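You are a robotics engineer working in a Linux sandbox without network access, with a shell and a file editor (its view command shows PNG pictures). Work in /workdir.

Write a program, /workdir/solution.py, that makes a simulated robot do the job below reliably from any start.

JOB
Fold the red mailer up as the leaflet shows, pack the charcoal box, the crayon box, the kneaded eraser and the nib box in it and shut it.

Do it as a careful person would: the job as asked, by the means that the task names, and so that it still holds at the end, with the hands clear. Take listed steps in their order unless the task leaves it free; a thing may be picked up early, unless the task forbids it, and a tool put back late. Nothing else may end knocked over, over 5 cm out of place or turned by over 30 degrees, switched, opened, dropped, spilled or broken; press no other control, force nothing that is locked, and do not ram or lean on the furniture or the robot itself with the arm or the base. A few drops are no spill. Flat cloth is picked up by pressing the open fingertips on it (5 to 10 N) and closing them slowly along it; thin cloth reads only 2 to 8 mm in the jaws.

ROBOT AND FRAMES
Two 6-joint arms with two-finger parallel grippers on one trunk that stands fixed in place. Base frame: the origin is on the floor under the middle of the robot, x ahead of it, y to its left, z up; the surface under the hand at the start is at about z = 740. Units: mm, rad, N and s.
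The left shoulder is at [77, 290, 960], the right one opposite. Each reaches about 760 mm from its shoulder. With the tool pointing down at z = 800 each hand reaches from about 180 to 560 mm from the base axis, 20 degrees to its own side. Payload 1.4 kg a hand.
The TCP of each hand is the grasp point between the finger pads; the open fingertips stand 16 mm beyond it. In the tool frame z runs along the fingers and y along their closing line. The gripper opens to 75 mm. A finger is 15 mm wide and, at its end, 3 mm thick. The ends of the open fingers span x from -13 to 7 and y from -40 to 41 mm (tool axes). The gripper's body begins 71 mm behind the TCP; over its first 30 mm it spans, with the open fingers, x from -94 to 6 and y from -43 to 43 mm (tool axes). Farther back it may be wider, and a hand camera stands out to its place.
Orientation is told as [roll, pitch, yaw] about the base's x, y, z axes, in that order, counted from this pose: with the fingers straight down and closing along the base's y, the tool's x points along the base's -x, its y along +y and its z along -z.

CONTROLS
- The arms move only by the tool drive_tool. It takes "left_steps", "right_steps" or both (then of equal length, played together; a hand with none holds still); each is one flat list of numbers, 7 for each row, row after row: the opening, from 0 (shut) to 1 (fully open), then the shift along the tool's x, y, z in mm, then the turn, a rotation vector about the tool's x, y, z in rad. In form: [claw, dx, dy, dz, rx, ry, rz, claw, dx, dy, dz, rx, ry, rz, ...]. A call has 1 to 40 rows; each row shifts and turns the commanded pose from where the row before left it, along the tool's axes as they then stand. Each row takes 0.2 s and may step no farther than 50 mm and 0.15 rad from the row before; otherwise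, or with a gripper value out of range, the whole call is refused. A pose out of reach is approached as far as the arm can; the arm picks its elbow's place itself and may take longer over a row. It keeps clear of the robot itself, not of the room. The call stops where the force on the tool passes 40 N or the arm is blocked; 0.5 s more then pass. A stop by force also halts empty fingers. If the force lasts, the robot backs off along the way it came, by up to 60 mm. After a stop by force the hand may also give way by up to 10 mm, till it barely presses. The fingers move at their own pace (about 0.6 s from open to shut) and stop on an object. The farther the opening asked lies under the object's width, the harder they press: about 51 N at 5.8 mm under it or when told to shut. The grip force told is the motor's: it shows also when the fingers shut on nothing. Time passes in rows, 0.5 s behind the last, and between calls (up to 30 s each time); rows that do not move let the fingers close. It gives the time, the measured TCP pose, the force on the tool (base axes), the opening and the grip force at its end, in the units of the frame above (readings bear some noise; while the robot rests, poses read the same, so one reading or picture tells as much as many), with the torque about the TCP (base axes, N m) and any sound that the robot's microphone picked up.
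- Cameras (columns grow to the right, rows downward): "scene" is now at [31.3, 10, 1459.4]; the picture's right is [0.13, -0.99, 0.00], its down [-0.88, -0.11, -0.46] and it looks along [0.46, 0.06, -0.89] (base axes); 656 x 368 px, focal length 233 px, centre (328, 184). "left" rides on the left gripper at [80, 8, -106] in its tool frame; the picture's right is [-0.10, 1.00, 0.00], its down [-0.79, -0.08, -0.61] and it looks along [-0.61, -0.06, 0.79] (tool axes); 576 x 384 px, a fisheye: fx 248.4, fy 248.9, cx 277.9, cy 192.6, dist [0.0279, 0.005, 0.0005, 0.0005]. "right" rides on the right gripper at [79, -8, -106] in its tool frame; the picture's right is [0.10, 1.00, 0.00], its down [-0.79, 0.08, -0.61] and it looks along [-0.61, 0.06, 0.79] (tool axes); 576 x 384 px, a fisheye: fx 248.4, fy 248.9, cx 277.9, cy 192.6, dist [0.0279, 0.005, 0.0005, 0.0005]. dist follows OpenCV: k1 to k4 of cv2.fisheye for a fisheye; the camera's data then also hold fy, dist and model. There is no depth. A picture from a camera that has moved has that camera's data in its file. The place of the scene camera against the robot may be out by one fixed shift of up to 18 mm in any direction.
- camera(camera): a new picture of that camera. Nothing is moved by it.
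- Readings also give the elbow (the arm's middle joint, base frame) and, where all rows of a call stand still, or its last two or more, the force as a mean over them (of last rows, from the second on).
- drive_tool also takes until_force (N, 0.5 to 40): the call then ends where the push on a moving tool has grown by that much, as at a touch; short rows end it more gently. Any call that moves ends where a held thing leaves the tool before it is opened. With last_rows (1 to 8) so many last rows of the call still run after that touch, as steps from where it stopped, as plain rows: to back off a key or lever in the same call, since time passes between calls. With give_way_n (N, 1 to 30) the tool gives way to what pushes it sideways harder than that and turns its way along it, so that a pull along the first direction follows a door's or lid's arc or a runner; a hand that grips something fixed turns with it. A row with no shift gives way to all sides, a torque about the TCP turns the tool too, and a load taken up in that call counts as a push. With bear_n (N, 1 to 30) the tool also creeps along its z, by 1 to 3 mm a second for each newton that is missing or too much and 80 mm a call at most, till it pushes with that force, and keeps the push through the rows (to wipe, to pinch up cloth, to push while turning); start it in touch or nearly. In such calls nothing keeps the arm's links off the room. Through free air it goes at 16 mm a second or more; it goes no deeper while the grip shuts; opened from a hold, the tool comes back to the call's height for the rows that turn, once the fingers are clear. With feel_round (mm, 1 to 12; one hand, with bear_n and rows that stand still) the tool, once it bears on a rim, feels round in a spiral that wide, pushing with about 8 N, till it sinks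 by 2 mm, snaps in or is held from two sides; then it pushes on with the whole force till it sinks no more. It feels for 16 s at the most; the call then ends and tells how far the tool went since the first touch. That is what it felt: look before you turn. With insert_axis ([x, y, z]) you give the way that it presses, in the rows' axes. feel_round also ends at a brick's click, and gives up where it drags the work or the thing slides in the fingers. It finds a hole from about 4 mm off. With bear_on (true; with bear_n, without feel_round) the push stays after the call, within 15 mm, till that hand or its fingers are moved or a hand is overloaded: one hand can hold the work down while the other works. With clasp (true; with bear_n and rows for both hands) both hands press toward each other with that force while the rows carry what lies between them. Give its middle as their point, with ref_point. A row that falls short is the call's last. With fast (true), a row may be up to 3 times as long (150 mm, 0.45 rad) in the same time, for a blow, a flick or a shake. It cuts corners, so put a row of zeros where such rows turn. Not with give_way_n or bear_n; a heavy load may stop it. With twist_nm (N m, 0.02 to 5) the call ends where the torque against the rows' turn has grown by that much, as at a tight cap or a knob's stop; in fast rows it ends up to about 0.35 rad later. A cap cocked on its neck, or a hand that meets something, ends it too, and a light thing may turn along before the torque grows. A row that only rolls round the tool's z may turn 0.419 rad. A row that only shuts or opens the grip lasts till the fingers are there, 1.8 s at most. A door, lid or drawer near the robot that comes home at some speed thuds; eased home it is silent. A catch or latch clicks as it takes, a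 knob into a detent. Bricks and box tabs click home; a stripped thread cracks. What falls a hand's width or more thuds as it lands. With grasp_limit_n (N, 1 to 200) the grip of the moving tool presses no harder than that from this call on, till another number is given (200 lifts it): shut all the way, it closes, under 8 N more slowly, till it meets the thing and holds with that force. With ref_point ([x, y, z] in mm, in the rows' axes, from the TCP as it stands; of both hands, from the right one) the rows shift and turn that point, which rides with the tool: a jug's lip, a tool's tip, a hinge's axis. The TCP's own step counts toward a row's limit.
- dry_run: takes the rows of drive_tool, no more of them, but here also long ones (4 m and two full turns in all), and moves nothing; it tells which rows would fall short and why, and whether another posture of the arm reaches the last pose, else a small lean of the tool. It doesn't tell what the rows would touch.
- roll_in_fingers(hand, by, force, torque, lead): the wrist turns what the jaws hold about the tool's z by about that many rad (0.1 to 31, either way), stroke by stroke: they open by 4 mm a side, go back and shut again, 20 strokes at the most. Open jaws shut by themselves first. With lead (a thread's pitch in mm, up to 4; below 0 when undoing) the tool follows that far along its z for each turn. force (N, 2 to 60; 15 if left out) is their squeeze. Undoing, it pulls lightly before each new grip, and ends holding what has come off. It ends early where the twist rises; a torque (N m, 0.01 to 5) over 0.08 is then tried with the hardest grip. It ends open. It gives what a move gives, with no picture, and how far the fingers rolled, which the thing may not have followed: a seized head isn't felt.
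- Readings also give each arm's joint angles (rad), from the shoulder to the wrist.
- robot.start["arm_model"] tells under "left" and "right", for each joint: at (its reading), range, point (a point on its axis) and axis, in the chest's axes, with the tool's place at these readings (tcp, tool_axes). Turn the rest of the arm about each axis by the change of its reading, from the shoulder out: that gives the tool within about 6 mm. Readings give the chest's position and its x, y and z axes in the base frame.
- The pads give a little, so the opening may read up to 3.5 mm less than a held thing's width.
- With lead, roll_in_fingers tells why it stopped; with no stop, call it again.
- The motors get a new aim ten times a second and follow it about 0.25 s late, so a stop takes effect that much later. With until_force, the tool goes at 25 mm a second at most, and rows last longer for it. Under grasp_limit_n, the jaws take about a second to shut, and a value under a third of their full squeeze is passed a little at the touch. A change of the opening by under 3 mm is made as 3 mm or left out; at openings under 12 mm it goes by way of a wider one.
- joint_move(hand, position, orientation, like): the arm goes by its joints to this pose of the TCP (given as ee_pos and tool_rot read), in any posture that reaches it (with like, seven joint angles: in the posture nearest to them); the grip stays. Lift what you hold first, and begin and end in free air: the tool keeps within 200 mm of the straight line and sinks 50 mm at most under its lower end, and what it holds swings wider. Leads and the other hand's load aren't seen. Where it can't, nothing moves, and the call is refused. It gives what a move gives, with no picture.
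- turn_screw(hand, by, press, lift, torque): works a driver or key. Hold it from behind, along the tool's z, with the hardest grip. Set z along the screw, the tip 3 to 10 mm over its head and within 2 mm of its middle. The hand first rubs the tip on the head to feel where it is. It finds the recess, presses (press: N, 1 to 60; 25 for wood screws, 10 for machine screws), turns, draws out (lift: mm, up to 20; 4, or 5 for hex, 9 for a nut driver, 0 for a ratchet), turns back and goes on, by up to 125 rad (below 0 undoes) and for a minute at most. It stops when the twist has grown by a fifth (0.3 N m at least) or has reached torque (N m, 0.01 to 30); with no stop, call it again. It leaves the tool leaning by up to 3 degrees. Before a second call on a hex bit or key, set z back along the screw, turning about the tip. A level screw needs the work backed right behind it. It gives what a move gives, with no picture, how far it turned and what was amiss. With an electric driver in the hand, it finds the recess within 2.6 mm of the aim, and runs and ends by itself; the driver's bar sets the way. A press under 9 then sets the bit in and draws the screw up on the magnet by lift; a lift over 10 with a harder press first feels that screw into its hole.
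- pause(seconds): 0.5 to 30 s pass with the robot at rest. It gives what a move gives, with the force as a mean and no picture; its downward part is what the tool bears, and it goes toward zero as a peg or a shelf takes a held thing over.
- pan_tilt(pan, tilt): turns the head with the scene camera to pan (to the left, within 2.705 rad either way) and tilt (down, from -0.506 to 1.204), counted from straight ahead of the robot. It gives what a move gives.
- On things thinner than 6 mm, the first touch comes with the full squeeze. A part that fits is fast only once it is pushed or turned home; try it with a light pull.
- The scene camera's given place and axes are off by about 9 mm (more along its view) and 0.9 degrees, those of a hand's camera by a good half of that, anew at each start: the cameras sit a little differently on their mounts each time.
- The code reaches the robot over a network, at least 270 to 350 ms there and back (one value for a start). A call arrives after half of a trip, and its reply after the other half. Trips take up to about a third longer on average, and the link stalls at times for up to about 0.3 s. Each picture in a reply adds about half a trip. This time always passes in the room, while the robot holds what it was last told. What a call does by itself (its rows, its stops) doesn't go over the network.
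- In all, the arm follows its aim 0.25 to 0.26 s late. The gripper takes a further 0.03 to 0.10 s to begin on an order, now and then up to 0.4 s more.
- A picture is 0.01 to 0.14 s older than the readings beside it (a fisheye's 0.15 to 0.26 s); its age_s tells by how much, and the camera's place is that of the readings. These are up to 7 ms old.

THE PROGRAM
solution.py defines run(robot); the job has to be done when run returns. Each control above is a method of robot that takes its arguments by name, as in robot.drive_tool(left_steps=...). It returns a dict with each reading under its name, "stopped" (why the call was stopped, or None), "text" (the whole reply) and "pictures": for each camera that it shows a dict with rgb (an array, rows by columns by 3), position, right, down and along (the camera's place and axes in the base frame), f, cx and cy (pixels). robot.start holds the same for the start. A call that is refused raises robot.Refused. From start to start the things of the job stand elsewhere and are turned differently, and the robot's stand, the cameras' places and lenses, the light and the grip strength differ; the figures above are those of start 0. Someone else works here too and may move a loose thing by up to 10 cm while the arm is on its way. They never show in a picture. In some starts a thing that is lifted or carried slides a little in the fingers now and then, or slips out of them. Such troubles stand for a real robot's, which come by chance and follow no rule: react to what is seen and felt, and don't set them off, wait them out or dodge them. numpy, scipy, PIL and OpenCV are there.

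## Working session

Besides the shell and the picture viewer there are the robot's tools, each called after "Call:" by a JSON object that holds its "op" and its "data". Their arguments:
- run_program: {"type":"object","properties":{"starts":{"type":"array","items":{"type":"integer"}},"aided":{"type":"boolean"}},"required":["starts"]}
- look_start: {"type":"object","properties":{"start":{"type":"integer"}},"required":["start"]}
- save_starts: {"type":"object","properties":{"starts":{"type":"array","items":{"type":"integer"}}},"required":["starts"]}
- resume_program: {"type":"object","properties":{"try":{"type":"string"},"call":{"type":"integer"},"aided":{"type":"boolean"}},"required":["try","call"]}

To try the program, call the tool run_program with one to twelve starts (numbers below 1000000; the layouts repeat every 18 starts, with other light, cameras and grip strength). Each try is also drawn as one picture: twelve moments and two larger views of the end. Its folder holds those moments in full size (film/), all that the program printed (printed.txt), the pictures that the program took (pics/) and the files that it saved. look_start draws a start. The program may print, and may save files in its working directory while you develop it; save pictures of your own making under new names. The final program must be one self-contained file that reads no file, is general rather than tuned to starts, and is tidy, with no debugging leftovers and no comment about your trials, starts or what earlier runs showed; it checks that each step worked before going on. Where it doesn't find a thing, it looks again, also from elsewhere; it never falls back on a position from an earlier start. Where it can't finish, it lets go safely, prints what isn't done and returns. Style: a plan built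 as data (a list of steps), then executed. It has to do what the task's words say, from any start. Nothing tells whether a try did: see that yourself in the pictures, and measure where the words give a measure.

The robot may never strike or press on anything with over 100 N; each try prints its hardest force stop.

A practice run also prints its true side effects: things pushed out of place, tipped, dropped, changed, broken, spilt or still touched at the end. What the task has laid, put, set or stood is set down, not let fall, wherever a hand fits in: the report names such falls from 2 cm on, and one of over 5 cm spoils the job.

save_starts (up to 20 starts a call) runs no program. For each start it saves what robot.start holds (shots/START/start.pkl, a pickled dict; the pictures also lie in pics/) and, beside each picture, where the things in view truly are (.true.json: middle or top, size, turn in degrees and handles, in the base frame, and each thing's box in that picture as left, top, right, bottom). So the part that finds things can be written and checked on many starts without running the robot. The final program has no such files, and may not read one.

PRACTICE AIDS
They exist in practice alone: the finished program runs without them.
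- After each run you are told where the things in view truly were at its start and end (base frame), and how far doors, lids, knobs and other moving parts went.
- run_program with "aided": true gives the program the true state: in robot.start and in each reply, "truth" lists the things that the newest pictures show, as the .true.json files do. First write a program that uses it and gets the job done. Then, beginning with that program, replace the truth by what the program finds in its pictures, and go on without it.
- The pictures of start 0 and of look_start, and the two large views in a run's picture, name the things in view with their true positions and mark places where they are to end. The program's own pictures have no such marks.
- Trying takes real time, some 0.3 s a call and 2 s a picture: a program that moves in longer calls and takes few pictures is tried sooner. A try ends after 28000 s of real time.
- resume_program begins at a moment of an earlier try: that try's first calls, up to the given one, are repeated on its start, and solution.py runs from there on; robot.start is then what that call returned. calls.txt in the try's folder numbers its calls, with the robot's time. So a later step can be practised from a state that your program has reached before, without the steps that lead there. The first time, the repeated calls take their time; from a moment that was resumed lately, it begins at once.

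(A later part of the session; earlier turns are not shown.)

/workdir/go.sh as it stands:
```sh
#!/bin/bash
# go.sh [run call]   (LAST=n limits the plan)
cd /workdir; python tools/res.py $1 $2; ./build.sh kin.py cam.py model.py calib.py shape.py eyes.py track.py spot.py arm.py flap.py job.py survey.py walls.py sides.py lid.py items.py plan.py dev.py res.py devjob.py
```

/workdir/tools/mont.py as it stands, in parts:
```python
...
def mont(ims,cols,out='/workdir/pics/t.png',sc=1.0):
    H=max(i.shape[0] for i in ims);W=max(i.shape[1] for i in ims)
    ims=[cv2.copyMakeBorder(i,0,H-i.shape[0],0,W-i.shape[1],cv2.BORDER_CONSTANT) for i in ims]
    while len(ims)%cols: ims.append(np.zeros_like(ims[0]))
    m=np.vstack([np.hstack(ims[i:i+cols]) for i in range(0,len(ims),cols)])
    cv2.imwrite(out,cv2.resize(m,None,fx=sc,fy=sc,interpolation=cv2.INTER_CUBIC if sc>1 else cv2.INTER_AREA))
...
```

```bash
cd /workdir && cat src/walls.py src/flap.py
```

```text
LIFTED = 9.0


def pry(job, grip):
    """Tips a flat flap up by its edge while the other finger bears on the card beyond its crease."""
    hand, way, wide, shut = grip.hand, grip.prying, grip.length + 22, grip.length - 3
    job.misses[pry, grip] += 1
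    job.travel({hand: [way(86.5, wide).but(50 * EZ), way(86.5, wide).but(10 * EZ)]}, 50)
    job.go(hand, way(86.5, wide).but(-3 * EZ), way(86.5, wide, 22, -300), speed=3)
    job.go(hand, *[way(86.5, shut, 22, -300, 7)] * 2, grasp_limit_n=19)
    job.note('closed', hand)
    job.go(hand, *[way(angle, shut, 22, min(160, 12 * (angle - 90)), 7)
                   for angle in (*range(88, 112, 2), 120, 127)], speed=3)
    job.note('pry', hand)
    job.bent(grip.name, 42)
    last = job.goal(hand).but(opening=70)
    job.go(hand, last, last.free(), last.free(10 * EZ), last.free(60 * EZ, R=grip.tool(100)), speed=10,
           grasp_limit_n=200)


def take(job, grip):
    """Slips one finger under a flap that stands a little off the table and pinches it; tells how deep."""
    hand, R = grip.hand, grip.tool(PINCH_ANGLE)
    edge = grip.hinge + grip.length * grip.along(job.angles[grip.name])
    depth = min(24.0, (edge[2] - 4.5) / grip.along(PINCH_ANGLE)[2] + 2)

    def way(shift, opening):
        return Way(R, edge + (depth - 2) * R[:, 2] + shift, opening, point=fingertip(R, grip.out, opening))
    above = [way(22 * grip.out + 50 * EZ, 22), way(22 * grip.out + 8 * EZ, 22)]
    under = [way(22 * grip.out, 22), way(-3 * grip.out, 22), *[way(-3 * grip.out + EZ, 9)] * 3, *[way(3 * EZ, 0)] * 3]
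    job.misses[take, grip] += 1
    job.travel({hand: above}, 50)
    job.go(hand, *under, *[grip.way(PINCH_ANGLE, depth)] * 2, speed=4)
    job.note('taken', hand, 'scene')
    if not pinched(job, hand):
        raise Trouble('the flap was missed')
    return depth


def cost(job, grip, room, act):
    """What speaks against a grip: little room, the hand's lean, and how often it has failed."""
    if room <= 0.03:
        return np.inf
    return (0.25 / room) ** 2 + grip.lean / (12 if act is pry else 75) + job.misses[act, grip]


def best_grip(job, name, act, hands=HANDS, box=None):
    """The cost of the best grip to pry or to take a flap with, and that grip."""
    def room(grip):
        return min(0.4, job.room(grip.hand, grip.ways_to_pry() if act is pry else grip.ways_to_take(), box))
    return min(((cost(job, g, room(g), act), g) for g in grips(name) if g.hand in hands), key=lambda option: option[0])


def carries(job, poses):
    """The cheapest way to slide the flat blank through poses, flap by flap: its cost, first grip and first stretch."""
    best = [(np.inf, None)] * (len(poses) - 1) + [(0.0, None)]
    for i, name in product(range(len(poses) - 2, -1, -1), SPOTS):
        lifting = 0 if job.angles[name] >= LIFTED else SPOTS[name][2] + best_grip(job, name, pry, box=poses[i])[0] / 4
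        for grip in grips(name) if lifting < np.inf else ():
            least = min(0.4, job.room(grip.hand, grip.ways_to_take(), poses[i]))
            for j in range(i + 1, len(poses)):
                least = least > 0.03 and min(least, job.room(grip.hand, grip.ways_to_slide(), poses[j]))
                if least < 0.03:
                    break
                total = best[j][0] + 1 + lifting + cost(job, grip, least, take)
                best[i] = min(best[i], (total, (grip, poses[i + 1:j + 1])), key=lambda plan: plan[0])
    return best[0]


def best_carry(job):
    goal = job.sideways()
    nearer = pose(None, -50 * EX) @ goal
    routes = slide(job.box, goal), slide(job.box, goal, 1.0), slide(job.box, nearer) + slide(nearer, goal)
    return cheapest(carries(job, [job.box] + route) for route in routes)


def slide_round(job):
    """Lifts a flap of the flat blank, or, with that done, slides the blank by it as far as is best."""
    grip, path = best_carry(job)
    if job.angles[grip.name] < LIFTED:
        lift_edge(job, grip.name)
    else:
        depth = take(job, grip)
        held = grip.way(SLIDE_ANGLE, depth, press=1, torque=100)
        path = [box @ pose(None, 10 * grip.out) for box in path]
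        job.move({grip.hand: [held.carried(box) for box in [job.box] + path]}, 14)
        job.box, job.misses[take, grip] = path[-1], 0
        job.note('slid', grip.hand, 'scene')
        job.bent(grip.name, SLIDE_ANGLE)
        let_go(job, grip, SLIDE_ANGLE - 8, depth, 52)
        job.box = job.box @ pose(None, -10 * grip.out)
    job.look(grip.name)


def pinched(job, hand):
    return 1.0 < job.arms[hand].width < 5.0


def let_go(job, grip, angle, depth, opening=30.0):
    job.go(grip.hand, grip.way(angle, depth), *[grip.way(angle, depth, opening)] * 2, speed=8)
    job.go(grip.hand, grip.way(angle, -35, opening))


def pinch(job, grip, depth, height=90.0):
    """Takes a flap that stands clear of the table."""
    angle = job.angles[grip.name]
    job.travel({grip.hand: [grip.way(angle, -30, 32), grip.way(angle, -5, 32)]}, height)
    job.go(grip.hand, grip.way(angle, depth, 32), *[grip.way(angle, depth)] * 3, speed=7)


def lift_edge(job, name):
    pry(job, cheapest([best_grip(job, name, pry)]))


def press_flat(job, name):
    """Presses a bent flap down again, with one fingertip on each side of its crease."""
    ways = [(g, Way(g.tool(90), g.hinge + 3 * g.out + EZ, 56, -18 * EZ, CORNER)) for g in grips(name)]
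    hand, way = cheapest((cost(job, g, job.room(g.hand, [way, way.free(60 * EZ)]), press_flat), (g.hand, way))
                         for g, way in ways)
    job.travel({hand: [way.free(60 * EZ), way.free(28 * EZ)]}, 60)
    job.go(hand, way.free(-3 * EZ), *[way] * 15, speed=4)
    job.note('flat', hand, hand, 'scene')
    job.angles[name] = 15
    job.let_up(hand)


def hold_floor(job, y):
    """Presses the floor down with the right hand, which hops there if it is pressing elsewhere."""
    R = tool(swung(-EY, EZ, 43), -EX, 15)
    way, last = Way(R, (0, y, CARD), 14, -20 * EZ, fingertip(R, -EZ, 14, 2.5)), job.goal('right')
    if last.force.any():
        job.go('right', last.free(), last.free(8 * EZ), way.free(8 * EZ), speed=8)
    else:
        job.travel({'right': [way.free(70 * EZ), way.free(10 * EZ)]}, 90 + job.angles['floor'])
    job.go('right', way.free(-3 * EZ), way, speed=4)


def draw_back_up(job):
    """Draws the lid up by its flap, taut, so that it is the back wall's crease that gives."""
    def way(grip, angle, depth, share=0.0, opening=0.0):
        T = frames({'back': angle, 'lid': 5 * share})['lid'] @ pose(None, -CARD / 2 * EZ)
        tuck = np.interp(angle, (0, 20, 50, 100), (PINCH_ANGLE, 26, 16, -28)) - 5 * share
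        return grip.way(tuck, depth, opening).carried(T).but(force=5 * share * swung(EY, EZ, angle + 22))

    def room(grip):
        raised = [ease('left', job.box @ way(grip, angle, 15).pose) for angle in (50, 96)]
        return min(0.4, job.room('left', grip.ways_to_take()), *raised)
    grip = cheapest((cost(job, g, room(g), take) + abs(g.hinge[0]) / 200, g) for g in grips('tuck') if g.hand == 'left')
    hold_floor(job, 0)
    depth = take(job, grip)
    job.go('left', *[way(grip, angle, depth, min(1, angle / 20)) for angle in range(12, 97, 12)], speed=12)
    job.note('drawn', 'left', 'scene')
    if not pinched(job, 'left'):
        raise Trouble('the lid slipped out of the fingers')
    job.go('left', way(grip, 85, depth, 0.7), way(grip, 70, depth, 0.4), way(grip, 52, depth), speed=14)
    hold_floor(job, -33)
    job.go('left', *[way(grip, 52, depth, opening=40)] * 2, way(grip, 52, -30, opening=40),
           way(grip, 25, -40, opening=40), speed=14)
    job.angles.update(back=52, tuck=3)
    job.look('back', 'tuck')


def lid_point(angle, radius, x=0.0):
    """A point on the outer face of the back wall and lid while they stand in one plane."""
    return np.array([x, 51.6, CARD / 2]) + radius * swung(EY, EZ, angle) - CARD / 2 * swung(EY, EZ, angle + 90)


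def raise_back(job):
    """Pushes the back wall far over from behind, low down, so that it springs back to upright."""
    def way(angle, radius, slope, share=1.0):
        R = tool(swung(EY, EZ, slope), -EX, 15)
        return Way(R, lid_point(angle, radius), 0, share * 210 / radius * swung(EY, EZ, angle + 90),
                   fingertip(R, -EY, 0, 2.5))
    if job.angles['back'] < 25:
        draw_back_up(job)
    else:
        hold_floor(job, -33)
    job.travel({'left': [way(8, 170, 42, 0)]}, 50)
    job.go('left', way(13, 80, 42, 0), way(20, 46, 42, 0), way(35, 41, 42, 0), speed=14)
    job.note('under', 'left', 'scene')
    job.go('left', way(55, 42, 42, 0), way(72, 44, 42, 0.3), way(90, 45, 46, 0.8), way(110, 47, 52, 1.2), speed=6)
    job.note('110', 'left', 'scene')
    job.go('left', way(126, 48, 56, 1.6), way(142, 48, 60, 2.2), way(160, 47, 64, 3.2), speed=6)
    job.robot.pause(seconds=12)
    job.note('164', 'left')
    job.bent('back', 146)
    job.go('left', way(145, 47, 60, 0.7), way(125, 47, 54, 0.3), way(100, 46, 50, 0), way(70, 45, 45, 0),
           way(35, 90, 45, 0), speed=10)
    job.let_up('right', 80 * swung(-EY, EZ, 50))


def raise_front(job):
    grip = cheapest([best_grip(job, 'front', take, ['right'])])
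    depth = take(job, grip)
    job.go(grip.hand, *[grip.way(angle, depth, press=2, torque=200) for angle in (60, 80, 97)], speed=6)
    job.robot.pause(seconds=4)
    job.note('97', grip.hand, grip.hand, 'scene')
    job.go(grip.hand, grip.way(76, depth), speed=6)
    job.bent('front', 100)
    let_go(job, grip, 52, depth)
CORNER = TIP + 6.0 * EX
MIDDLE = np.array([0.0, 35.0, 0.0])
PINCH_ANGLE, SLIDE_ANGLE = 42.0, 70.0


def swung(a, b, degrees):
    return np.cos(np.radians(degrees)) * np.asarray(a) + np.sin(np.radians(degrees)) * np.asarray(b)


def tool(back, camera, lean=0.0):
    """Tool axes with the wrist toward back, then leaned toward the side that the camera is on."""
    z = -swung(back, camera, lean)
    y = unit(np.cross(z, camera))
    return np.column_stack([np.cross(y, z), y, z])


def fingertip(R, toward, opening, outside=0.0):
    """The tool point at the corner of the finger that lies toward a direction."""
    return CORNER + (opening / 2 + outside) * np.sign(R[:, 1] @ toward) * EY


def ease(hand, T):
    """How well an arm holds a pose: the room in its joints, and between its wrist and the stand's plate."""
    q, room = joints(hand, T)
    _, axes, at = chain(hand, q)
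    balls = np.array([at[3], (at[2] + at[3]) / 2, at[4] + 60 * SIDE[hand] * axes[4], at[4],
                      *apply(T, [(85, 0, -120), (-70, 0, -85)])])
    gap = np.hypot(np.maximum(balls[:, 0] - 150, 0), np.maximum(balls[:, 2] - 895, 0))
    return min(room, (gap - [52, 46, 46, 36, 27, 46]).min() / 100)


def placed(x, y, degrees):
    """The box's pose with the blank's middle at x, y, turned from where the lid points straight ahead."""
    return on_table(x, y, np.radians(degrees - 90)) @ pose(None, -MIDDLE)


def slide(start, end, haste=2.5):
    """Poses of the box on its way from one to another, turning about the blank's middle."""
    a, b = apply(start, MIDDLE), apply(end, MIDDLE)
    spin = rotvec(end[:3, :3] @ start[:3, :3].T)
    count = 1 + int(max(np.linalg.norm(spin) / 0.13, np.linalg.norm(b - a) / 30))
    return [pose(turn(t * spin) @ start[:3, :3], a + min(1.0, haste * t) * (b - a)) @ pose(None, -MIDDLE)
            for t in np.linspace(0, 1, count + 1)[1:]]


class Grip:
    """A way for one hand to take a flap whose crease lies on the table."""

    def __init__(self, hand, name, hinge, length, camera, lean):
        self.hand, self.name, self.length, self.lean = hand, name, length, lean
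        self.hinge, self.axis = np.array([*hinge, CARD / 2]), PANELS[name][2]
        self.out, self.camera = np.cross(EZ, self.axis), camera * self.axis

    def along(self, angle):
        return swung(self.out, EZ, angle)

    def tool(self, angle):
        return tool(self.along(angle), self.camera, self.lean)

    def way(self, angle, depth, opening=0.0, press=0.0, torque=0.0):
        lever = (self.length - depth) * self.along(angle)
        return Way(self.tool(angle), self.hinge + lever, opening, -press * EZ, CORNER,
                   torque * self.axis + press * np.cross(lever, EZ))

    def ease(self, box, angles, depth=15.0):
        return min(ease(self.hand, box @ self.way(angle, depth).pose) for angle in angles)

    def ways_to_take(self):
        edge = self.hinge + self.length * self.out
        return [Way(self.tool(PINCH_ANGLE), edge + 15 * self.out, 0), self.way(PINCH_ANGLE, 15)]

    def ways_to_slide(self):
        return [self.way(SLIDE_ANGLE, 20), self.way(SLIDE_ANGLE - 8, -35)]

    def prying(self, angle, opening, press=0.0, torque=0.0, push=0.0):
        """The jaws span the flap, with one finger on the card just beyond its crease."""
        return Way(self.tool(angle), self.hinge - 11 * self.out + EZ, opening, -press * EZ - push * self.out,
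                   fingertip(self.tool(90), -self.out, self.length + 11), torque * self.axis)

    def ways_to_pry(self):
        return [self.prying(86, 0, 22, -300, 7), self.prying(127, 0, 22, 160, 7), self.prying(127, 0),
                self.prying(86, 0).but(55 * EZ), Way(self.tool(90), self.hinge + 55 * self.out, 0)]


SPOTS = {'front': ([(-40, -51.6), (40, -51.6)], 52.1, 0), 'tuck': ([(-35, 203.8), (0, 203.8), (35, 203.8)], 45.6, 0),
         **{name + tag: ([(s * x, y)], length, bother) for tag, s in ((' L', -1), (' R', 1))
            for name, x, y, length, bother in (('front ear', 94.8, -73, 46.7, 1), ('wing', 86.9, 164, 43.1, 8))}}


@cache
def grips(name):
    hinges, length, _ = SPOTS[name]
    return [Grip(hand, name, hinge + 4 * camera * PANELS[name][2][:2], length, camera, lean)
            for hand in HANDS for hinge in hinges for camera in (-1, 1) for lean in (0, 8, 19, 32)]
```

```bash
cd /workdir && for s in 99 104; do echo == $s; awk '{printf "%s:%s%s ", $1, substr($4,1,1), ($4=="drive_tool"? int($2-p) : ""); p=$2}' runs/114_start$s/calls.txt | cut -c380-; echo; ls runs/114_start$s/pics | grep scene.png | tr '\n' ' ' | sed 's/_scene.png//g'; echo; done; cat tools/scenes.py; ls runs/114_start104
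```

```text
== 99
71:c 72:c 73:d11 74:c 75:d3 76:d4 77:d1 78:d3 79:d2 80:d2 81:d4 82:j 83:c 84:c 85:c 86:d33 87:d3 88:d2 89:d4 90:d5 91:d3 92:j 93:c 94:c 95:c 96:d33 97:d5 98:d3 99:d2 100:d1 101:d4 102:j 103:c 104:c 105:c 106:d26 107:d3 108:d2 109:d4 110:d5 111:d4 112:j 113:c 114:c 115:c 116:d23 117:d6 118:d6 119:d2 120:d1 121:d3 122:j 123:c 124:c 125:c 126:d6 127:d3 128:d2 129:d4 130:d5 131:d3 132:j 133:c 134:c 135:c 136:d5 137:d3 138:d4 139:d6 140:d6 141:d3 142:d3 143:d3 144:d5 145:d4 146:j 147:c 148:c 149:d6 150:d3 151:d3 152:d2 153:p 154:d4 155:d3 156:d4 157:j 158:j 159:c 160:c 161:c 162:d12 163:d3 164:d3 165:d3 166:d3 167:d2 168:p 169:d4 170:d3 171:d4 172:j 173:j 174:c 175:c 176:c 177:d14 178:d3 179:d3 180:d3 181:d3 182:d2 183:p 184:d4 185:d3 186:d4 187:j 188:j 189:c 190:c 191:c 192:d14 193:d3 194:d3 195:d3 196:d3 197:d2 198:p 199:d4 200:d3 201:d4 202:j 203:j 204:c 205:c 206:c 207:d12 208:d3 209:d3 210:d3 211:d3 212:d2 213:p 214:d4 215:d3 216:d4 217:j 218:j 219:c 220:c 221:c 222:d14 223:d3 224:d3 225:d3 226:d3 227:d2 228:p 229:d4 230:d3 231:d4 232:j 233:j 234:c 235:c 236:c 237:d13 238:d2 239:j 240:d3 241:d2 242:j 

000 004 076 091 106 118 130 142 153 164 179 192 208 224 240 256 272 
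== 104
71:c 72:c 73:d16 74:c 75:d3 76:d3 77:d1 78:d4 79:d2 80:d2 81:d3 82:j 83:c 84:c 85:c 86:d13 87:c 88:d3 89:d4 90:d1 91:d3 92:d2 93:d2 94:d2 95:j 96:c 97:c 98:c 99:d10 100:c 101:d3 102:d4 103:d1 104:d2 105:d2 106:d2 107:d3 108:j 109:c 110:c 111:c 112:d33 113:d3 114:d2 115:d4 116:d5 117:d3 118:j 119:c 120:c 121:c 122:d34 123:d5 124:d5 125:d2 126:d1 127:d4 128:j 129:c 130:c 131:c 132:d18 133:d3 134:d2 135:d4 136:d5 137:d3 138:j 139:c 140:c 141:c 142:d19 143:d5 144:d4 145:d2 146:d1 147:d3 148:j 149:c 150:c 151:c 152:d5 153:d3 154:d2 155:d4 156:d5 157:d3 158:j 159:c 160:c 161:c 162:d5 163:d3 164:d4 165:d5 166:d2 167:d1 168:d2 169:d2 170:d2 171:d3 172:j 173:d2 174:d3 175:j 176:c 177:c 178:c 179:d14 180:d3 181:d4 182:d4 183:d2 184:d2 185:d4 186:j 187:d2 188:d3 189:j 190:c 191:c 192:c 193:d11 194:d3 195:d4 196:d5 197:d2 198:d2 199:d4 200:j 201:d2 202:d3 203:j 204:c 205:c 206:c 207:d12 208:d3 209:d4 210:d5 211:d2 212:d3 213:d4 214:j 215:d2 216:d3 217:j 218:c 219:c 220:c 221:d14 222:d3 223:d4 224:d5 225:d2 226:d2 227:d4 228:j 229:d2 230:d3 231:j 232:c 233:c 234:c 235:d11 236:d3 237:d4 238:d5 239:d2 240:d2 241:d4 242:j 243:d2 244:d3 245:j 246:c 247:c 248:c 249:d14 250:d2 251:j 252:d2 253:d2 254:j 

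000 004 076 091 106 121 136 148 160 171 182 193 211 226 241 256 271 286 
import sys;sys.path.insert(0,'/workdir/tools')
from common import *
ims=[]
for f in sorted(glob.glob(rd(sys.argv[1])+'/pics/*_scene.png'),key=lambda f:int(os.path.basename(f).split('_')[0])):
    n=int(os.path.basename(f).split('_')[0])
    if int(sys.argv[2])<=n<=int(sys.argv[3]):
        im=cv2.resize(cv2.imread(f)[40:260,170:500],(576,384),interpolation=cv2.INTER_CUBIC)
        cv2.putText(im,str(n),(4,34),0,1.2,(0,255,255),3);ims.append(im)
mont(ims,4,sc=0.6)
calls.txt
film
film.png
pics
printed.txt
solution.py
```

```bash
cd /workdir && python - <<'EOF'
import sys;sys.path.insert(0,'tools')
from common import *
ims=[]
fs=sorted(glob.glob('runs/114_start99/pics/*.png'))
for f in fs:
    n=int(os.path.basename(f).split('_')[0])
    if n in (153,164,165,179,180,181,192,193,194):
        im=cv2.imread(f)
        im=cv2.resize(im[70:250,200:470],(576,384),interpolation=cv2.INTER_CUBIC) if 'scene' in f else im[::-1,::-1].copy()
        cv2.putText(im,os.path.basename(f),(4,24),0,.8,(0,255,255),2);ims.append(im)
mont(ims,3,sc=0.9)
EOF
cat src/track.py
```

```text
SURVEY_XS, SURVEY_YS = np.arange(100.0, 900.0, 4.0), np.arange(-460.0, 460.0, 4.0)
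WATCHED = ('front', 'back', 'lid', 'tuck', 'wing L', 'wing R')


def panel_poses(box, angles):
    return box @ np.array(list(frames(angles).values()))


def rim_points(panels):
    return np.einsum('nij,nj->ni', panels[RIM_PANEL, :3, :3], RIM) + panels[RIM_PANEL, :3, 3]


def hits(panels, eye, points):
    """For each panel and each line from an eye to a point, how far along it they meet (1 is at the point)."""
    back = np.linalg.inv(panels)
    start, ways = back[:, :3, :3] @ eye + back[:, :3, 3], back[:, :3, :3] @ (points - eye).T
    t = -start[:, 2:] / (ways[:, 2] + 1e-9)
    x, y = [np.clip(start[:, i, None] + t * ways[:, i] + MAP_REACH + 0.5, 0, 2 * MAP_REACH).astype(int) for i in (0, 1)]
    return np.where((PANEL_MAP[x, y] == 1 + np.arange(len(panels))[:, None]) & (t > 0), t, np.inf)


class Outline:
    """The mailer's edges that a view should show: where red ends, and cut edges that cross red card as stripes."""

    def __init__(self, view, panels):
        self.view, eye, own = view, view.camera[:3, 3], panels[RIM_PANEL]
        points, ways = [np.einsum('nij,nj->ni', own[:, :3, :3], v) for v in (RIM, RIM_WAYS)]
        points, face = points + own[:, :3, 3], own[:, :3, 2]
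        distance = np.linalg.norm(eye - points, axis=1)
        toward = (eye - points) / distance[:, None]
        beyond = np.cross(ways, face)
        facing, edge_on = np.sign((face * toward).sum(1))[:, None], (beyond * toward).sum(1)
        ways, outward = ways * facing, np.cross(ways * facing, toward)
        across = np.linalg.norm(outward, axis=1) + 1e-9
        before = hits(panels, eye, points - 1.5 * beyond)
        before[RIM_PANEL, np.arange(len(RIM))] = np.inf
        beside = hits(panels, eye, points + 1.8 * outward / across[:, None]).min(0)
        stripe = np.isfinite(beside)
        points = points + CARD / 2 * facing * ~stripe[:, None] * face
        pixels, normals = edge_normals(view.picture, apply(inv(view.camera), points), ways @ view.camera[:3, :3])
        keep = ((before.min(0) > 1) & (beside > 1 - 2.0 / distance) & (across > 0.3) & (distance > 110)
                & (toward @ view.camera[:3, 2] < -0.2) & (sample(view.clear, pixels) > 0.99)
                & (~stripe | (~RIM_CREASE & (edge_on > 0.3))))
        reach = 1.3 + stripe * view.picture['f'] * CARD / 2 * edge_on / across / distance
        self.probes = (reach[:, None] * np.where(stripe[:, None], [-1, 1, 0], [-1, -1, 1]))[keep]
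        self.points, self.pixels, self.normals, self.panel = points[keep], pixels[keep], normals[keep], RIM_PANEL[keep]

    def response(self, offsets):
        """How much less red the picture is at each edge than beside it, at offsets along the edge's normal."""
        t = self.probes[:, None, :] + offsets[:, None]
        reds = sample(self.view.reds, self.pixels[:, None, None] + t[..., None] * self.normals[:, None, None])
        return reds[:, :, :2].min(2) - reds[:, :, 2]

    def borne_out(self):
        return np.clip(self.response(np.array([-0.8, 0.0, 0.8]))[..., 1].max(1) / 0.12, 0, 1)

    def offsets(self, window):
        """How far off each edge is found, in pixels, and whether it is found."""
        t = np.arange(-window, window + 0.1, 0.2)
        fall, share = np.moveaxis(self.response(t), -1, 0)
        merit = fall * (share > 0.06) * (1 - 0.4 * (t / (window + 1)) ** 2)
        best = merit.argmax(1)
        return t[best], (merit.max(1) > 6) & (best > 0) & (best < len(t) - 1)

    def gradients(self):
        return np.column_stack([((self.view.pixels(self.points + 0.1 * e) - self.pixels) * self.normals).sum(1) / 0.1
                                for e in np.eye(3)])


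def evidence(views, box, angles):
    """For each edge point that the views should show: how well they bear it out, and its panel's number."""
    panels = panel_poses(box, angles)
    outlines = [Outline(view, panels) for view in views]
    return np.concatenate([o.borne_out() for o in outlines]), np.concatenate([o.panel for o in outlines])


def covered(view, panels):
    """The red area, in square centimetres, that the panels cover in a view, less twice the area that is not red."""
    mask = np.zeros(view.red.shape, np.uint8)
    pixels = view.pixels(rim_points(panels))
    for k in range(len(panels)):
        cv2.fillPoly(mask, [pixels[RIM_PANEL == k].round().astype(np.int32)], 1)
    scale = np.linalg.norm(view.camera[:3, 3] - panels[0, :3, 3]) / view.picture['f'] / 10
    return ((3 * view.red[mask > 0] - 2) * view.clear[mask > 0]).sum() * scale ** 2


def likeness(views, box, angles):
    area = sum(covered(view, panel_poses(box, angles)) for view in views)
    return (evidence(views, box, angles)[0] - 0.4).sum() + 0.5 * area


def fit_mailer(views, box, angles, windows=(6, 4, 3, 2, 2)):
    """Refines the mailer's pose and creases; each camera may be turned a little, too."""
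    n = len(NAMES) + 5
    spread = np.r_[0.01, 0.01, 0.1, 15, 15, 0.5, np.full(n - 6, np.radians(4)),
                   np.repeat([0.003 if view.name in HANDS else 0.001 for view in views], 3)]
    x = np.zeros(len(spread))

    def state():
        return (box @ twist(x[:6]),
                {**angles, **{name: angles[name] + np.degrees(d) for name, d in zip(NAMES[1:], x[6:n])}},
                [view.turned(spin) for view, spin in zip(views, x[n:].reshape(-1, 3))])
    for window in windows:
        now, creases, turned = state()
        panels, rows, wanted = panel_poses(now, creases), [], []
        axes = np.array([T[:3, :3] @ PANELS[name][2] for name, T in zip(NAMES, panels)])[1:]
        hinges = np.array([apply(T, PANELS[name][1]) for name, T in zip(NAMES, panels)])[1:]
        for k, view in enumerate(turned):
            outline = Outline(view, panels)
            off, found = outline.offsets(window if view.name in HANDS else 1 + window / 2)
            g, p = outline.gradients(), outline.points
            J = np.zeros((len(p), len(x)))
            J[:, :6] = np.hstack([np.cross(p - now[:3, 3], g) @ now[:3, :3], g @ now[:3, :3]])
            J[:, 6:n] = (np.cross(p[:, None] - hinges, g[:, None]) * axes).sum(2) * MOVED_BY[outline.panel]
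            J[:, n + 3 * k:n + 3 * k + 3] = -np.cross(p - view.camera[:3, 3], g) @ view.camera[:3, :3]
            rows.append(J[found])
            wanted.append(off[found] + J[found] @ x)
        J, wanted = np.vstack(rows), np.concatenate(wanted)
        for scale in (window, window / 2, window / 3, window / 4):
            weighed = J.T / (1 + ((wanted - J @ x) / scale) ** 2) / 0.7 ** 2
            x = np.linalg.solve(weighed @ J + np.diag(spread ** -2.0), weighed @ wanted)
    return state()


def find_mailer(view, box, angles, turns):
    """The mailer's rough pose, from the patch of table that it covers with red, and how well that matches."""
    eye, options = view.camera[:3, 3], []
    signs = view.at((2 * view.red - 1) * view.clear, table_grid(SURVEY_XS, SURVEY_YS, CARD))
    for yaw in place_of(box)[2] + np.radians(turns):
        shape = np.zeros((141, 141), np.uint8)
        for T, (*_, outline) in zip(panel_poses(on_table(*box[:2, 3], yaw), angles), PANELS.values()):
            sight = apply(T, outline) - eye
            patch = eye + sight * (TABLE + CARD - eye[2]) / sight[:, 2:] - box[:3, 3]
            cv2.fillPoly(shape, [(70 + patch[:, 1::-1] / 4).round().astype(np.int32)], 1)
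        pattern = 2 * shape.astype(np.float32) - cv2.dilate(shape, disc(6))
        score = cv2.filter2D(signs, -1, pattern / np.abs(pattern).sum(), borderType=cv2.BORDER_CONSTANT)
        i, j = np.unravel_index(score.argmax(), score.shape)
        options.append((score[i, j], SURVEY_XS[i], SURVEY_YS[j], yaw))
    return on_table(*max(options)[1:]), max(options)[0]


def variants(angles, name):
    """The states that one crease can give; with its back wall half up, the blank may rock onto its lid."""
    low, high, step = (-55, 92, 2.0) if name == 'lid' else (-15, 91 if name.startswith(('outer', 'top')) else 112, 3.0)
    states = [{**angles, name: a, name.replace('top', 'inner'): a} for a in np.arange(low, high, step)]
    if name == 'back':
        return [{**state, 'floor': rocked}
                for state in states for rocked in {0.0, state[name] * (12 < state[name] < 70)}]
    return states


def follow(views, box, angles, creases):
    """The mailer's state, with some creases sought over their whole range, and the share of its edges borne out."""
    angles, turned = dict(angles), views
    for _ in range(3 if creases else 2):
        for name in creases:
            angles = max(variants(angles, name),
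                         key=lambda tried: likeness(turned, box, tried) - abs(tried[name] - angles[name]) / 40)
        fitted, found, turned = fit_mailer(views, box, angles)
        box = on_table(*place_of(fitted))
    angles.update({name: found[name] for name in (*WATCHED, *creases) if not name.startswith('top')})
    return evidence(turned, fitted, found)[0].mean(), box, angles


def track(views, box, angles, creases):
    """Follows the mailer from its last state; where that fits badly, seeks its place and all its creases anew."""
    best = follow(views, box, angles, creases)
    for sought, least in ((creases, 0.8), ([name for name in NAMES[1:] if not name.startswith('inner')], 0.72)):
        if best[0] < least:
            rough = find_mailer(views[0], box, angles, range(0, 360, 4))[0]
            best = max([best] + [follow(views, at, angles, sought) for at in (rough, best[1])], key=lambda fit: fit[0])
    return best
```

View /workdir/pics/t.png

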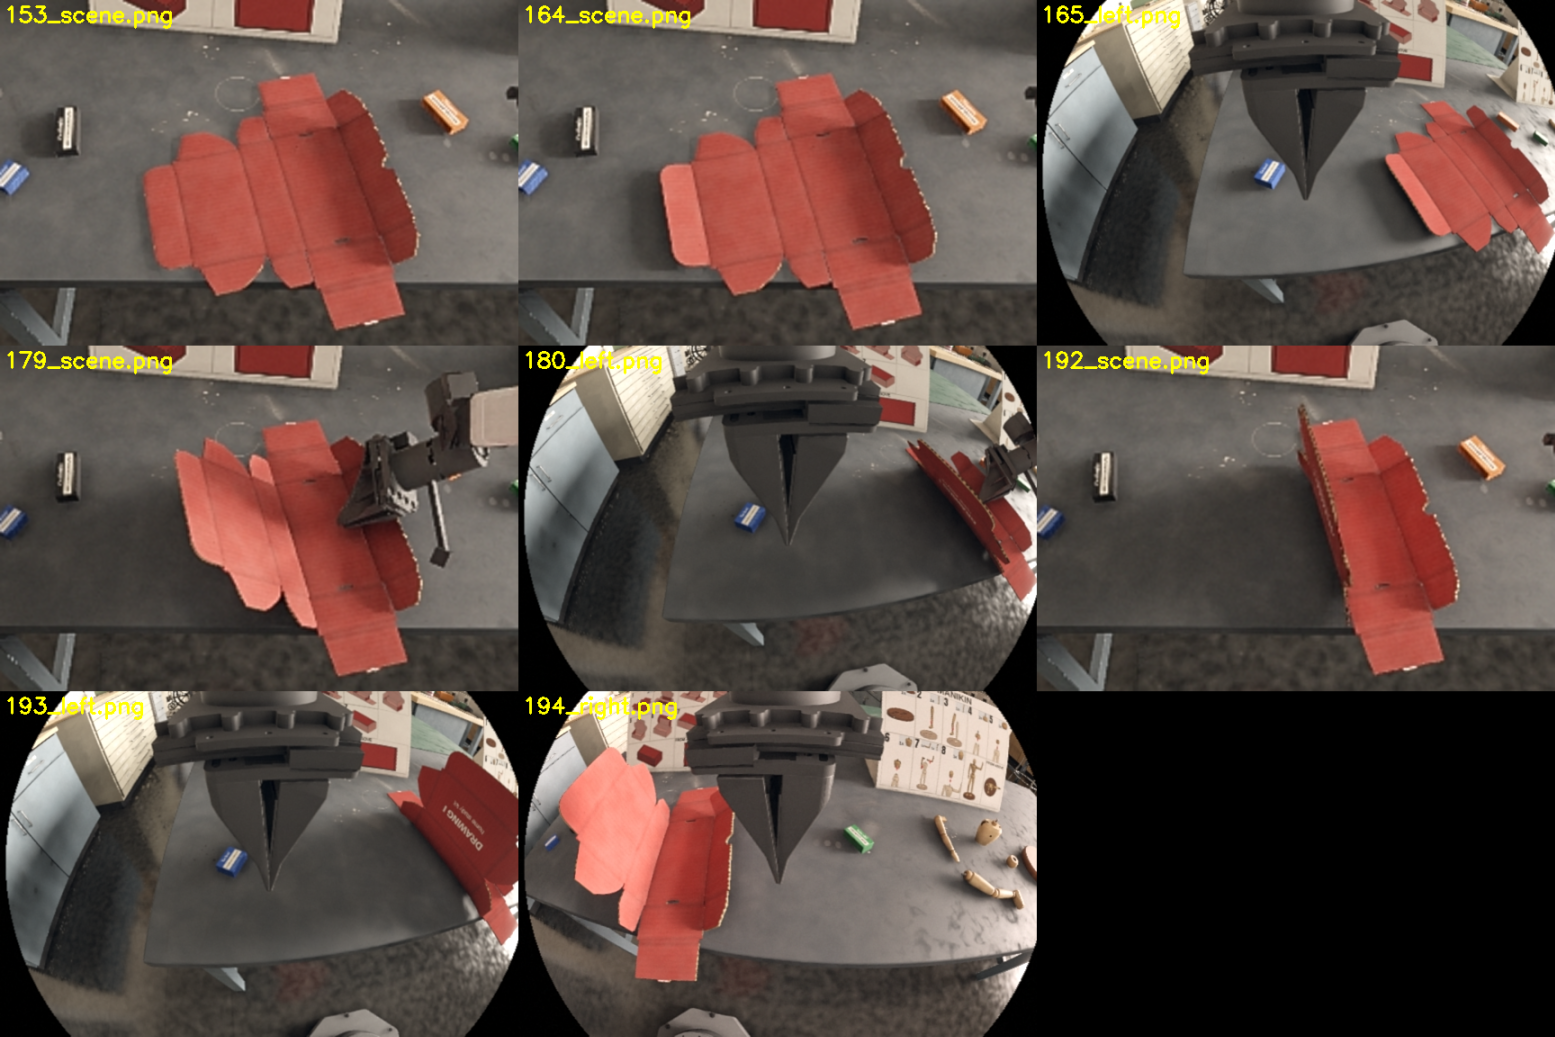

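```bash
cd /workdir && LAST=9 ./go.sh
```

```text
(no output)
```

Call:
{"op": "run_program", "data": {"starts": [99,104]}}

```text
start 99: the program ran to its end; ended at 640 s after 186 calls; force stops 0; side effects: none; picture: runs/115_start99/film.png
truly, at the start (base frame, mm): red mailer middle [460.0, 33.0, 741.0], turned -61.0 degrees; charcoal box middle [580.0, 281.0, 748.0], turned 8.0 degrees; red mailer inside top [463.0, 35.0, 743.0], turned -61.0 degrees; crayon box middle [564.0, -234.0, 748.0], turned 174.0 degrees; kneaded eraser middle [702.0, 268.0, 748.0], turned -73.0 degrees; nib box middle [554.0, -408.0, 748.0], turned -144.0 degrees; red mailer left front ear middle [336.0, 98.0, 741.0], turned to -0.0 degrees (shut 90.0, open 0.0); red mailer left outer wall middle [399.0, 142.0, 741.0], turned to -0.0 degrees (shut 90.0, open 0.0); red mailer left wall top middle [385.0, 168.0, 741.0], turned to -0.0 degrees (shut 90.0, open 0.0); red mailer left inner wall middle [371.0, 194.0, 741.0], turned to -0.0 degrees (shut 90.0, open 0.0); red mailer front wall middle [392.0, -5.0, 741.0], turned to 0.0 degrees (shut 90.0, open 0.0); red mailer left back ear middle [470.0, 173.0, 741.0], turned to 0.0 degrees (shut 90.0, open 0.0); red mailer back wall middle [528.0, 71.0, 741.0], turned to -0.0 degrees (shut 90.0, open 0.0); red mailer left lid wing middle [544.0, 201.0, 741.0], turned to 0.0 degrees (shut 90.0, open 0.0); red mailer right front ear middle [450.0, -107.0, 741.0], turned to -0.0 degrees (shut 90.0, open 0.0); red mailer right outer wall middle [520.0, -77.0, 741.0], turned to -0.0 degrees (shut 90.0, open 0.0)
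truly, at the end (base frame, mm): red mailer middle [497.0, -105.0, 741.0], turned 12.0 degrees; charcoal box middle [580.0, 281.0, 748.0], turned 8.0 degrees; red mailer inside top [497.0, -101.0, 743.0], turned 12.0 degrees; crayon box middle [620.0, -292.0, 748.0], turned -149.0 degrees; kneaded eraser middle [496.0, 351.0, 748.0], turned -28.0 degrees; nib box middle [554.0, -408.0, 748.0], turned -144.0 degrees; red mailer left front ear middle [398.0, -200.0, 755.0], turned to 0.0 degrees (shut 90.0, open 0.0); red mailer left inner wall middle [317.0, -143.0, 741.0], turned to -0.0 degrees (shut 90.0, open 0.0); red mailer left wall top middle [346.0, -137.0, 742.0], turned to -0.0 degrees (shut 90.0, open 0.0); red mailer left lid wing middle [381.0, -68.0, 845.0], turned to 0.2 degrees (shut 90.0, open 0.0); red mailer left outer wall middle [375.0, -131.0, 742.0], turned to 0.0 degrees (shut 90.0, open 0.0); red mailer front wall middle [513.0, -177.0, 755.0], turned to 32.0 degrees (shut 90.0, open 0.0); red mailer left back ear middle [371.0, -70.0, 766.0], turned to -17.1 degrees (shut 90.0, open 0.0); red mailer tuck flap middle [483.0, -39.0, 917.0], turned to -2.5 degrees (shut 90.0, open 0.0); red mailer lid middle [485.0, -46.0, 844.0], turned to -0.4 degrees (shut 90.0, open 0.0); red mailer back wall middle [486.0, -52.0, 768.0], turned to 85.6 degrees (shut 90.0, open 0.0)
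truly, parts that move: red mailer left front ear turns from 90 (shut) to 0 (open) degrees: -0 at the start, -0 to -0 on the way, 0 at the end; red mailer left outer wall turns from 90 (shut) to 0 (open) degrees: -0 at the start, -0 to 0.6 on the way, 0 at the end; red mailer left wall top turns from 90 (shut) to 0 (open) degrees: -0 at the start, -0 to -0 on the way, -0 at the end; red mailer left inner wall turns from 90 (shut) to 0 (open) degrees: -0 at the start, -0 to -0 on the way, -0 at the end; red mailer front wall turns from 90 (shut) to 0 (open) degrees: 0 at the start, -0.4 to 66.9 on the way, 32 at the end; red mailer left back ear turns from 90 (shut) to 0 (open) degrees: 0 at the start, -34.2 to 0 on the way, -17.1 at the end; red mailer back wall turns from 90 (shut) to 0 (open) degrees: -0 at the start, -0 to 148.2 on the way, 85.6 at the end; red mailer left lid wing turns from 90 (shut) to 0 (open) degrees: 0 at the start, 0 to 0.2 on the way, 0.2 at the end

start 104: the program ran to its end; ended at 772 s after 246 calls; force stops 10, the hardest at 40 N; side effects: none; picture: runs/115_start104/film.png
truly, at the start (base frame, mm): red mailer middle [431.0, -78.0, 741.0], turned -97.0 degrees; charcoal box middle [469.0, 217.0, 748.0], turned 41.0 degrees; red mailer inside top [435.0, -79.0, 743.0], turned -97.0 degrees; crayon box middle [454.0, -370.0, 748.0], turned -86.0 degrees; kneaded eraser middle [350.0, 185.0, 748.0], turned -41.0 degrees; nib box middle [304.0, -335.0, 748.0], turned 71.0 degrees; red mailer right front ear middle [341.0, -186.0, 741.0], turned to -0.0 degrees (shut 90.0, open 0.0); red mailer right inner wall middle [410.0, -261.0, 741.0], turned to 0.0 degrees (shut 90.0, open 0.0); red mailer right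 wall top middle [413.0, -232.0, 741.0], turned to -0.0 degrees (shut 90.0, open 0.0); red mailer right outer wall middle [417.0, -202.0, 741.0], turned to -0.0 degrees (shut 90.0, open 0.0); red mailer left front ear middle [368.0, 47.0, 741.0], turned to -0.0 degrees (shut 90.0, open 0.0); red mailer front wall middle [354.0, -69.0, 741.0], turned to 0.0 degrees (shut 90.0, open 0.0); red mailer left outer wall middle [445.0, 46.0, 741.0], turned to -0.0 degrees (shut 90.0, open 0.0); red mailer right back ear middle [494.0, -203.0, 741.0], turned to 0.0 degrees (shut 90.0, open 0.0); red mailer left wall top middle [448.0, 76.0, 741.0], turned to -0.0 degrees (shut 90.0, open 0.0); red mailer left inner wall middle [452.0, 105.0, 741.0], turned to 0.0 degrees (shut 90.0, open 0.0)
truly, at the end (base frame, mm): red mailer middle [440.0, -117.0, 742.0], turned 11.0 degrees; charcoal box middle [502.0, 283.0, 748.0], turned -30.0 degrees; red mailer inside top [439.0, -113.0, 743.0], turned 11.0 degrees; crayon box middle [462.0, -379.0, 748.0], turned 0.0 degrees; kneaded eraser middle [384.0, 305.0, 748.0], turned 1.0 degrees; nib box middle [268.0, -427.0, 748.0], turned 74.0 degrees; red mailer left front ear middle [340.0, -214.0, 748.0], turned to -0.0 degrees (shut 90.0, open 0.0); red mailer front wall middle [455.0, -192.0, 749.0], turned to 15.7 degrees (shut 90.0, open 0.0); red mailer left outer wall middle [318.0, -142.0, 742.0], turned to 0.3 degrees (shut 90.0, open 0.0); red mailer left wall top middle [288.0, -148.0, 742.0], turned to 0.0 degrees (shut 90.0, open 0.0); red mailer left inner wall middle [260.0, -153.0, 742.0], turned to 0.1 degrees (shut 90.0, open 0.0); red mailer tuck flap middle [396.0, 101.0, 755.0], turned to 36.4 degrees (shut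 90.0, open 0.0); red mailer left back ear middle [310.0, -65.0, 742.0], turned to 0.2 degrees (shut 90.0, open 0.0); red mailer right front ear middle [566.0, -165.0, 760.0], turned to 33.3 degrees (shut 90.0, open 0.0); red mailer back wall middle [425.0, -40.0, 742.0], turned to -0.3 degrees (shut 90.0, open 0.0); red mailer lid middle [409.0, 35.0, 742.0], turned to -0.1 degrees (shut 90.0, open 0.0)
truly, parts that move: red mailer right front ear turns from 90 (shut) to 0 (open) degrees: -0 at the start, -0 to 68.1 on the way, 33.3 at the end; red mailer right inner wall turns from 90 (shut) to 0 (open) degrees: 0 at the start, 0 to 0 on the way, -0 at the end; red mailer right wall top turns from 90 (shut) to 0 (open) degrees: -0 at the start, -0 to 0.2 on the way, 0.1 at the end; red mailer right outer wall turns from 90 (shut) to 0 (open) degrees: -0 at the start, -0 to 0.9 on the way, 0.3 at the end; red mailer left front ear turns from 90 (shut) to 0 (open) degrees: -0 at the start, -0 to -0 on the way, -0 at the end; red mailer front wall turns from 90 (shut) to 0 (open) degrees: 0 at the start, 0 to 17.1 on the way, 15.7 at the end; red mailer left outer wall turns from 90 (shut) to 0 (open) degrees: -0 at the start, -0 to 0.4 on the way, 0.3 at the end; red mailer right back ear turns from 90 (shut) to 0 (open) degrees: 0 at the start, 0 to 0.5 on the way, 0.5 at the end
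```

```bash
cd /workdir; tail -25 runs/115_start99/out.txt | cut -c1-200; echo; tail -50 runs/115_start104/out.txt | cut -c1-200
```

```text
 119 pry l off [-4  2 -4] F [  0   6 -21] w 47.3
 125 look q 0.95 moved [0 8 0] {'front': 14}
== 125 slide the mailer round t=415
 127 taken r off [4 7 7] F [ 0 -1 -1] w 2.4
 128 slid r off [ 7 -1  5] F [ 1  1 -5] w 2.4
 135 look q 0.94 moved [-4  5  1] {'front': 34}
== 135 lift the lid's edge t=459
 138 closed l off [-2 -1  0] F [  1  -9 -23] w 56.4
 139 pry l off [-2  7 -1] F [ -1  -7 -21] w 42.8
 145 look q 0.94 moved [ 1 -1  0] {'tuck': 12}
== 145 raise the back wall t=487
 149 taken l off [ 5 -1  6] F [ 2 -4 -4] w 2.0
 150 drawn l off [4 4 2] F [ 1 -4  2] w 2.0
 158 look q 0.86 moved [ 0 -5  0] {'back': 41, 'lid': 3, 'tuck': 3, 'wing R': 1}
 160 under l off [ 0  3 -4] F [ 0 -1  0] w 0.0
 161 110 l off [-1  2 -4] F [ 0 -4 -1] w 0.0
 163 164 l off [-3  5 10] F [  2  -9 -18] w 0.0
 171 look q 0.83 moved [-1 -1  0] {'front': 34, 'back': 78, 'lid': 6, 'tuck': -4, 'back ear L': -6, 'back ear R': -9, 'wing R': 5}
== 171 raise the back wall t=578
 175 under l off [ 0 -1 -1] F [0 1 1] w 0.0
 176 110 l off [ -4 -13   5] F [ 0 -1 -1] w 0.0
 178 164 l off [-5 -6 16] F [  2  -7 -18] w 0.0
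 186 look q 0.82 moved [1 1 0] {'back': 83, 'lid': 2, 'tuck': -3, 'back ear L': -15, 'back ear R': -15}
DONE
cpu 175

 123 slid r off [-8 -1  4] F [ 1  0 -3] w 2.1
 130 look q 0.93 moved [-2 -2 -1] {'front ear R': 36}
== 130 slide the mailer round t=393
 133 closed l off [ 2 -1  0] F [  0  -8 -22] w 58.8
 134 pry l off [ 1  6 -2] F [  0  -8 -20] w 43.5
 140 look q 0.93 moved [-1 -9  0] {'tuck': 15}
== 140 slide the mailer round t=440
 142 taken l off [ 2 -1  6] F [ 1  0 -2] w 1.8
 143 slid l off [ 7 -6  6] F [ 0  1 -2] w 1.8
 150 look q 0.94 moved [-1 -8  0] {'tuck': 32}
== 150 lift the front wall's edge t=482
 153 closed r off [-2  2  1] F [  0   8 -21] w 68.1
 154 pry r off [-2  0 -1] F [  0   7 -21] w 47.7
 160 look q 0.93 moved [1 6 0] {'front': 16}
== 160 raise the back wall t=509
 165 TEXT ['stopped in row 7 (right hand): the force on the tool passed its limit at 40']
 165 TEXT ['stopped in row 23 (right hand): the force on the tool passed its limit at 4', 'stopped in row 7 (right hand): the force on the tool passed its limit at 40']
raise the back wall: a move was cut short: stopped in row 7 (right hand): the force on the tool passed its limit at 40 N (the readings are from after the stop); the commanded pose is now the measured 
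    ['<lambda>:2076', 'raise_back:1372', 'draw_back_up:1347', 'take:1230']
 174 look q 0.93 moved [ -4 -13   2] {'back': 0, 'lid': 1, 'tuck': 32, 'back ear L': 0, 'back ear R': 0}
== 174 raise the back wall t=546
 179 TEXT ['stopped in row 7 (right hand): the force on the tool passed its limit at 40']
 179 TEXT ['stopped in row 21 (right hand): the force on the tool passed its limit at 4', 'stopped in row 7 (right hand): the force on the tool passed its limit at 40']
raise the back wall: a move was cut short: stopped in row 7 (right hand): the force on the tool passed its limit at 40 N (the readings are from after the stop); the commanded pose is now the measured 
    ['<lambda>:2076', 'raise_back:1372', 'draw_back_up:1347', 'take:1230']
 188 look q 0.93 moved [ 0 -8  2] {'back': 0, 'lid': 0, 'tuck': 32, 'back ear L': -1, 'back ear R': 0}
== 188 raise the back wall t=590
 193 TEXT ['stopped in row 7 (right hand): the force on the tool passed its limit at 40']
 193 TEXT ['stopped in row 16 (right hand): the force on the tool passed its limit at 4', 'stopped in row 7 (right hand): the force on the tool passed its limit at 40']
raise the back wall: a move was cut short: stopped in row 7 (right hand): the force on the tool passed its limit at 40 N (the readings are from after the stop); the commanded pose is now the measured 
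    ['<lambda>:2076', 'raise_back:1372', 'draw_back_up:1347', 'take:1230']
 202 look q 0.93 moved [ 0 -8  1] {'back': 1, 'lid': 0, 'tuck': 32, 'back ear L': 0, 'back ear R': 0}
== 202 raise the back wall t=633
 207 TEXT ['stopped in row 7 (right hand): the force on the tool passed its limit at 40']
 207 TEXT ['stopped in row 23 (right hand): the force on the tool passed its limit at 4', 'stopped in row 7 (right hand): the force on the tool passed its limit at 40']
raise the back wall: a move was cut short: stopped in row 7 (right hand): the force on the tool passed its limit at 40 N (the readings are from after the stop); the commanded pose is now the measured 
    ['<lambda>:2076', 'raise_back:1372', 'draw_back_up:1347', 'take:1230']
 216 look q 0.92 moved [ -2 -14   2] {'back': 1, 'lid': 0, 'tuck': 32, 'back ear L': 0, 'back ear R': -1}
== 216 raise the back wall t=678
 218 taken l off [ 0 -3  3] F [ 0  0 -2] w 2.1
 219 slid l off [ 0 -6  5] F [ 0  1 -3] w 2.1
 226 look q 0.92 moved [ 0 -3  0] {'tuck': 34}
== 226 raise the back wall t=713
 231 TEXT ['stopped in row 7 (right hand): the force on the tool passed its limit at 40']
 231 TEXT ['stopped in row 21 (right hand): the force on the tool passed its limit at 4', 'stopped in row 7 (right hand): the force on the tool passed its limit at 40']
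raise the back wall: a move was cut short: stopped in row 7 (right hand): the force on the tool passed its limit at 40 N (the readings are from after the stop); the commanded pose is now the measured 
    ['<lambda>:2076', 'raise_back:1372', 'draw_back_up:1347', 'take:1230']
 240 look q 0.92 moved [ 0 -6  1] {'back': 0, 'lid': 0, 'tuck': 34, 'back ear L': 0, 'back ear R': 0}
FAILED raise the back wall
cpu 237
```

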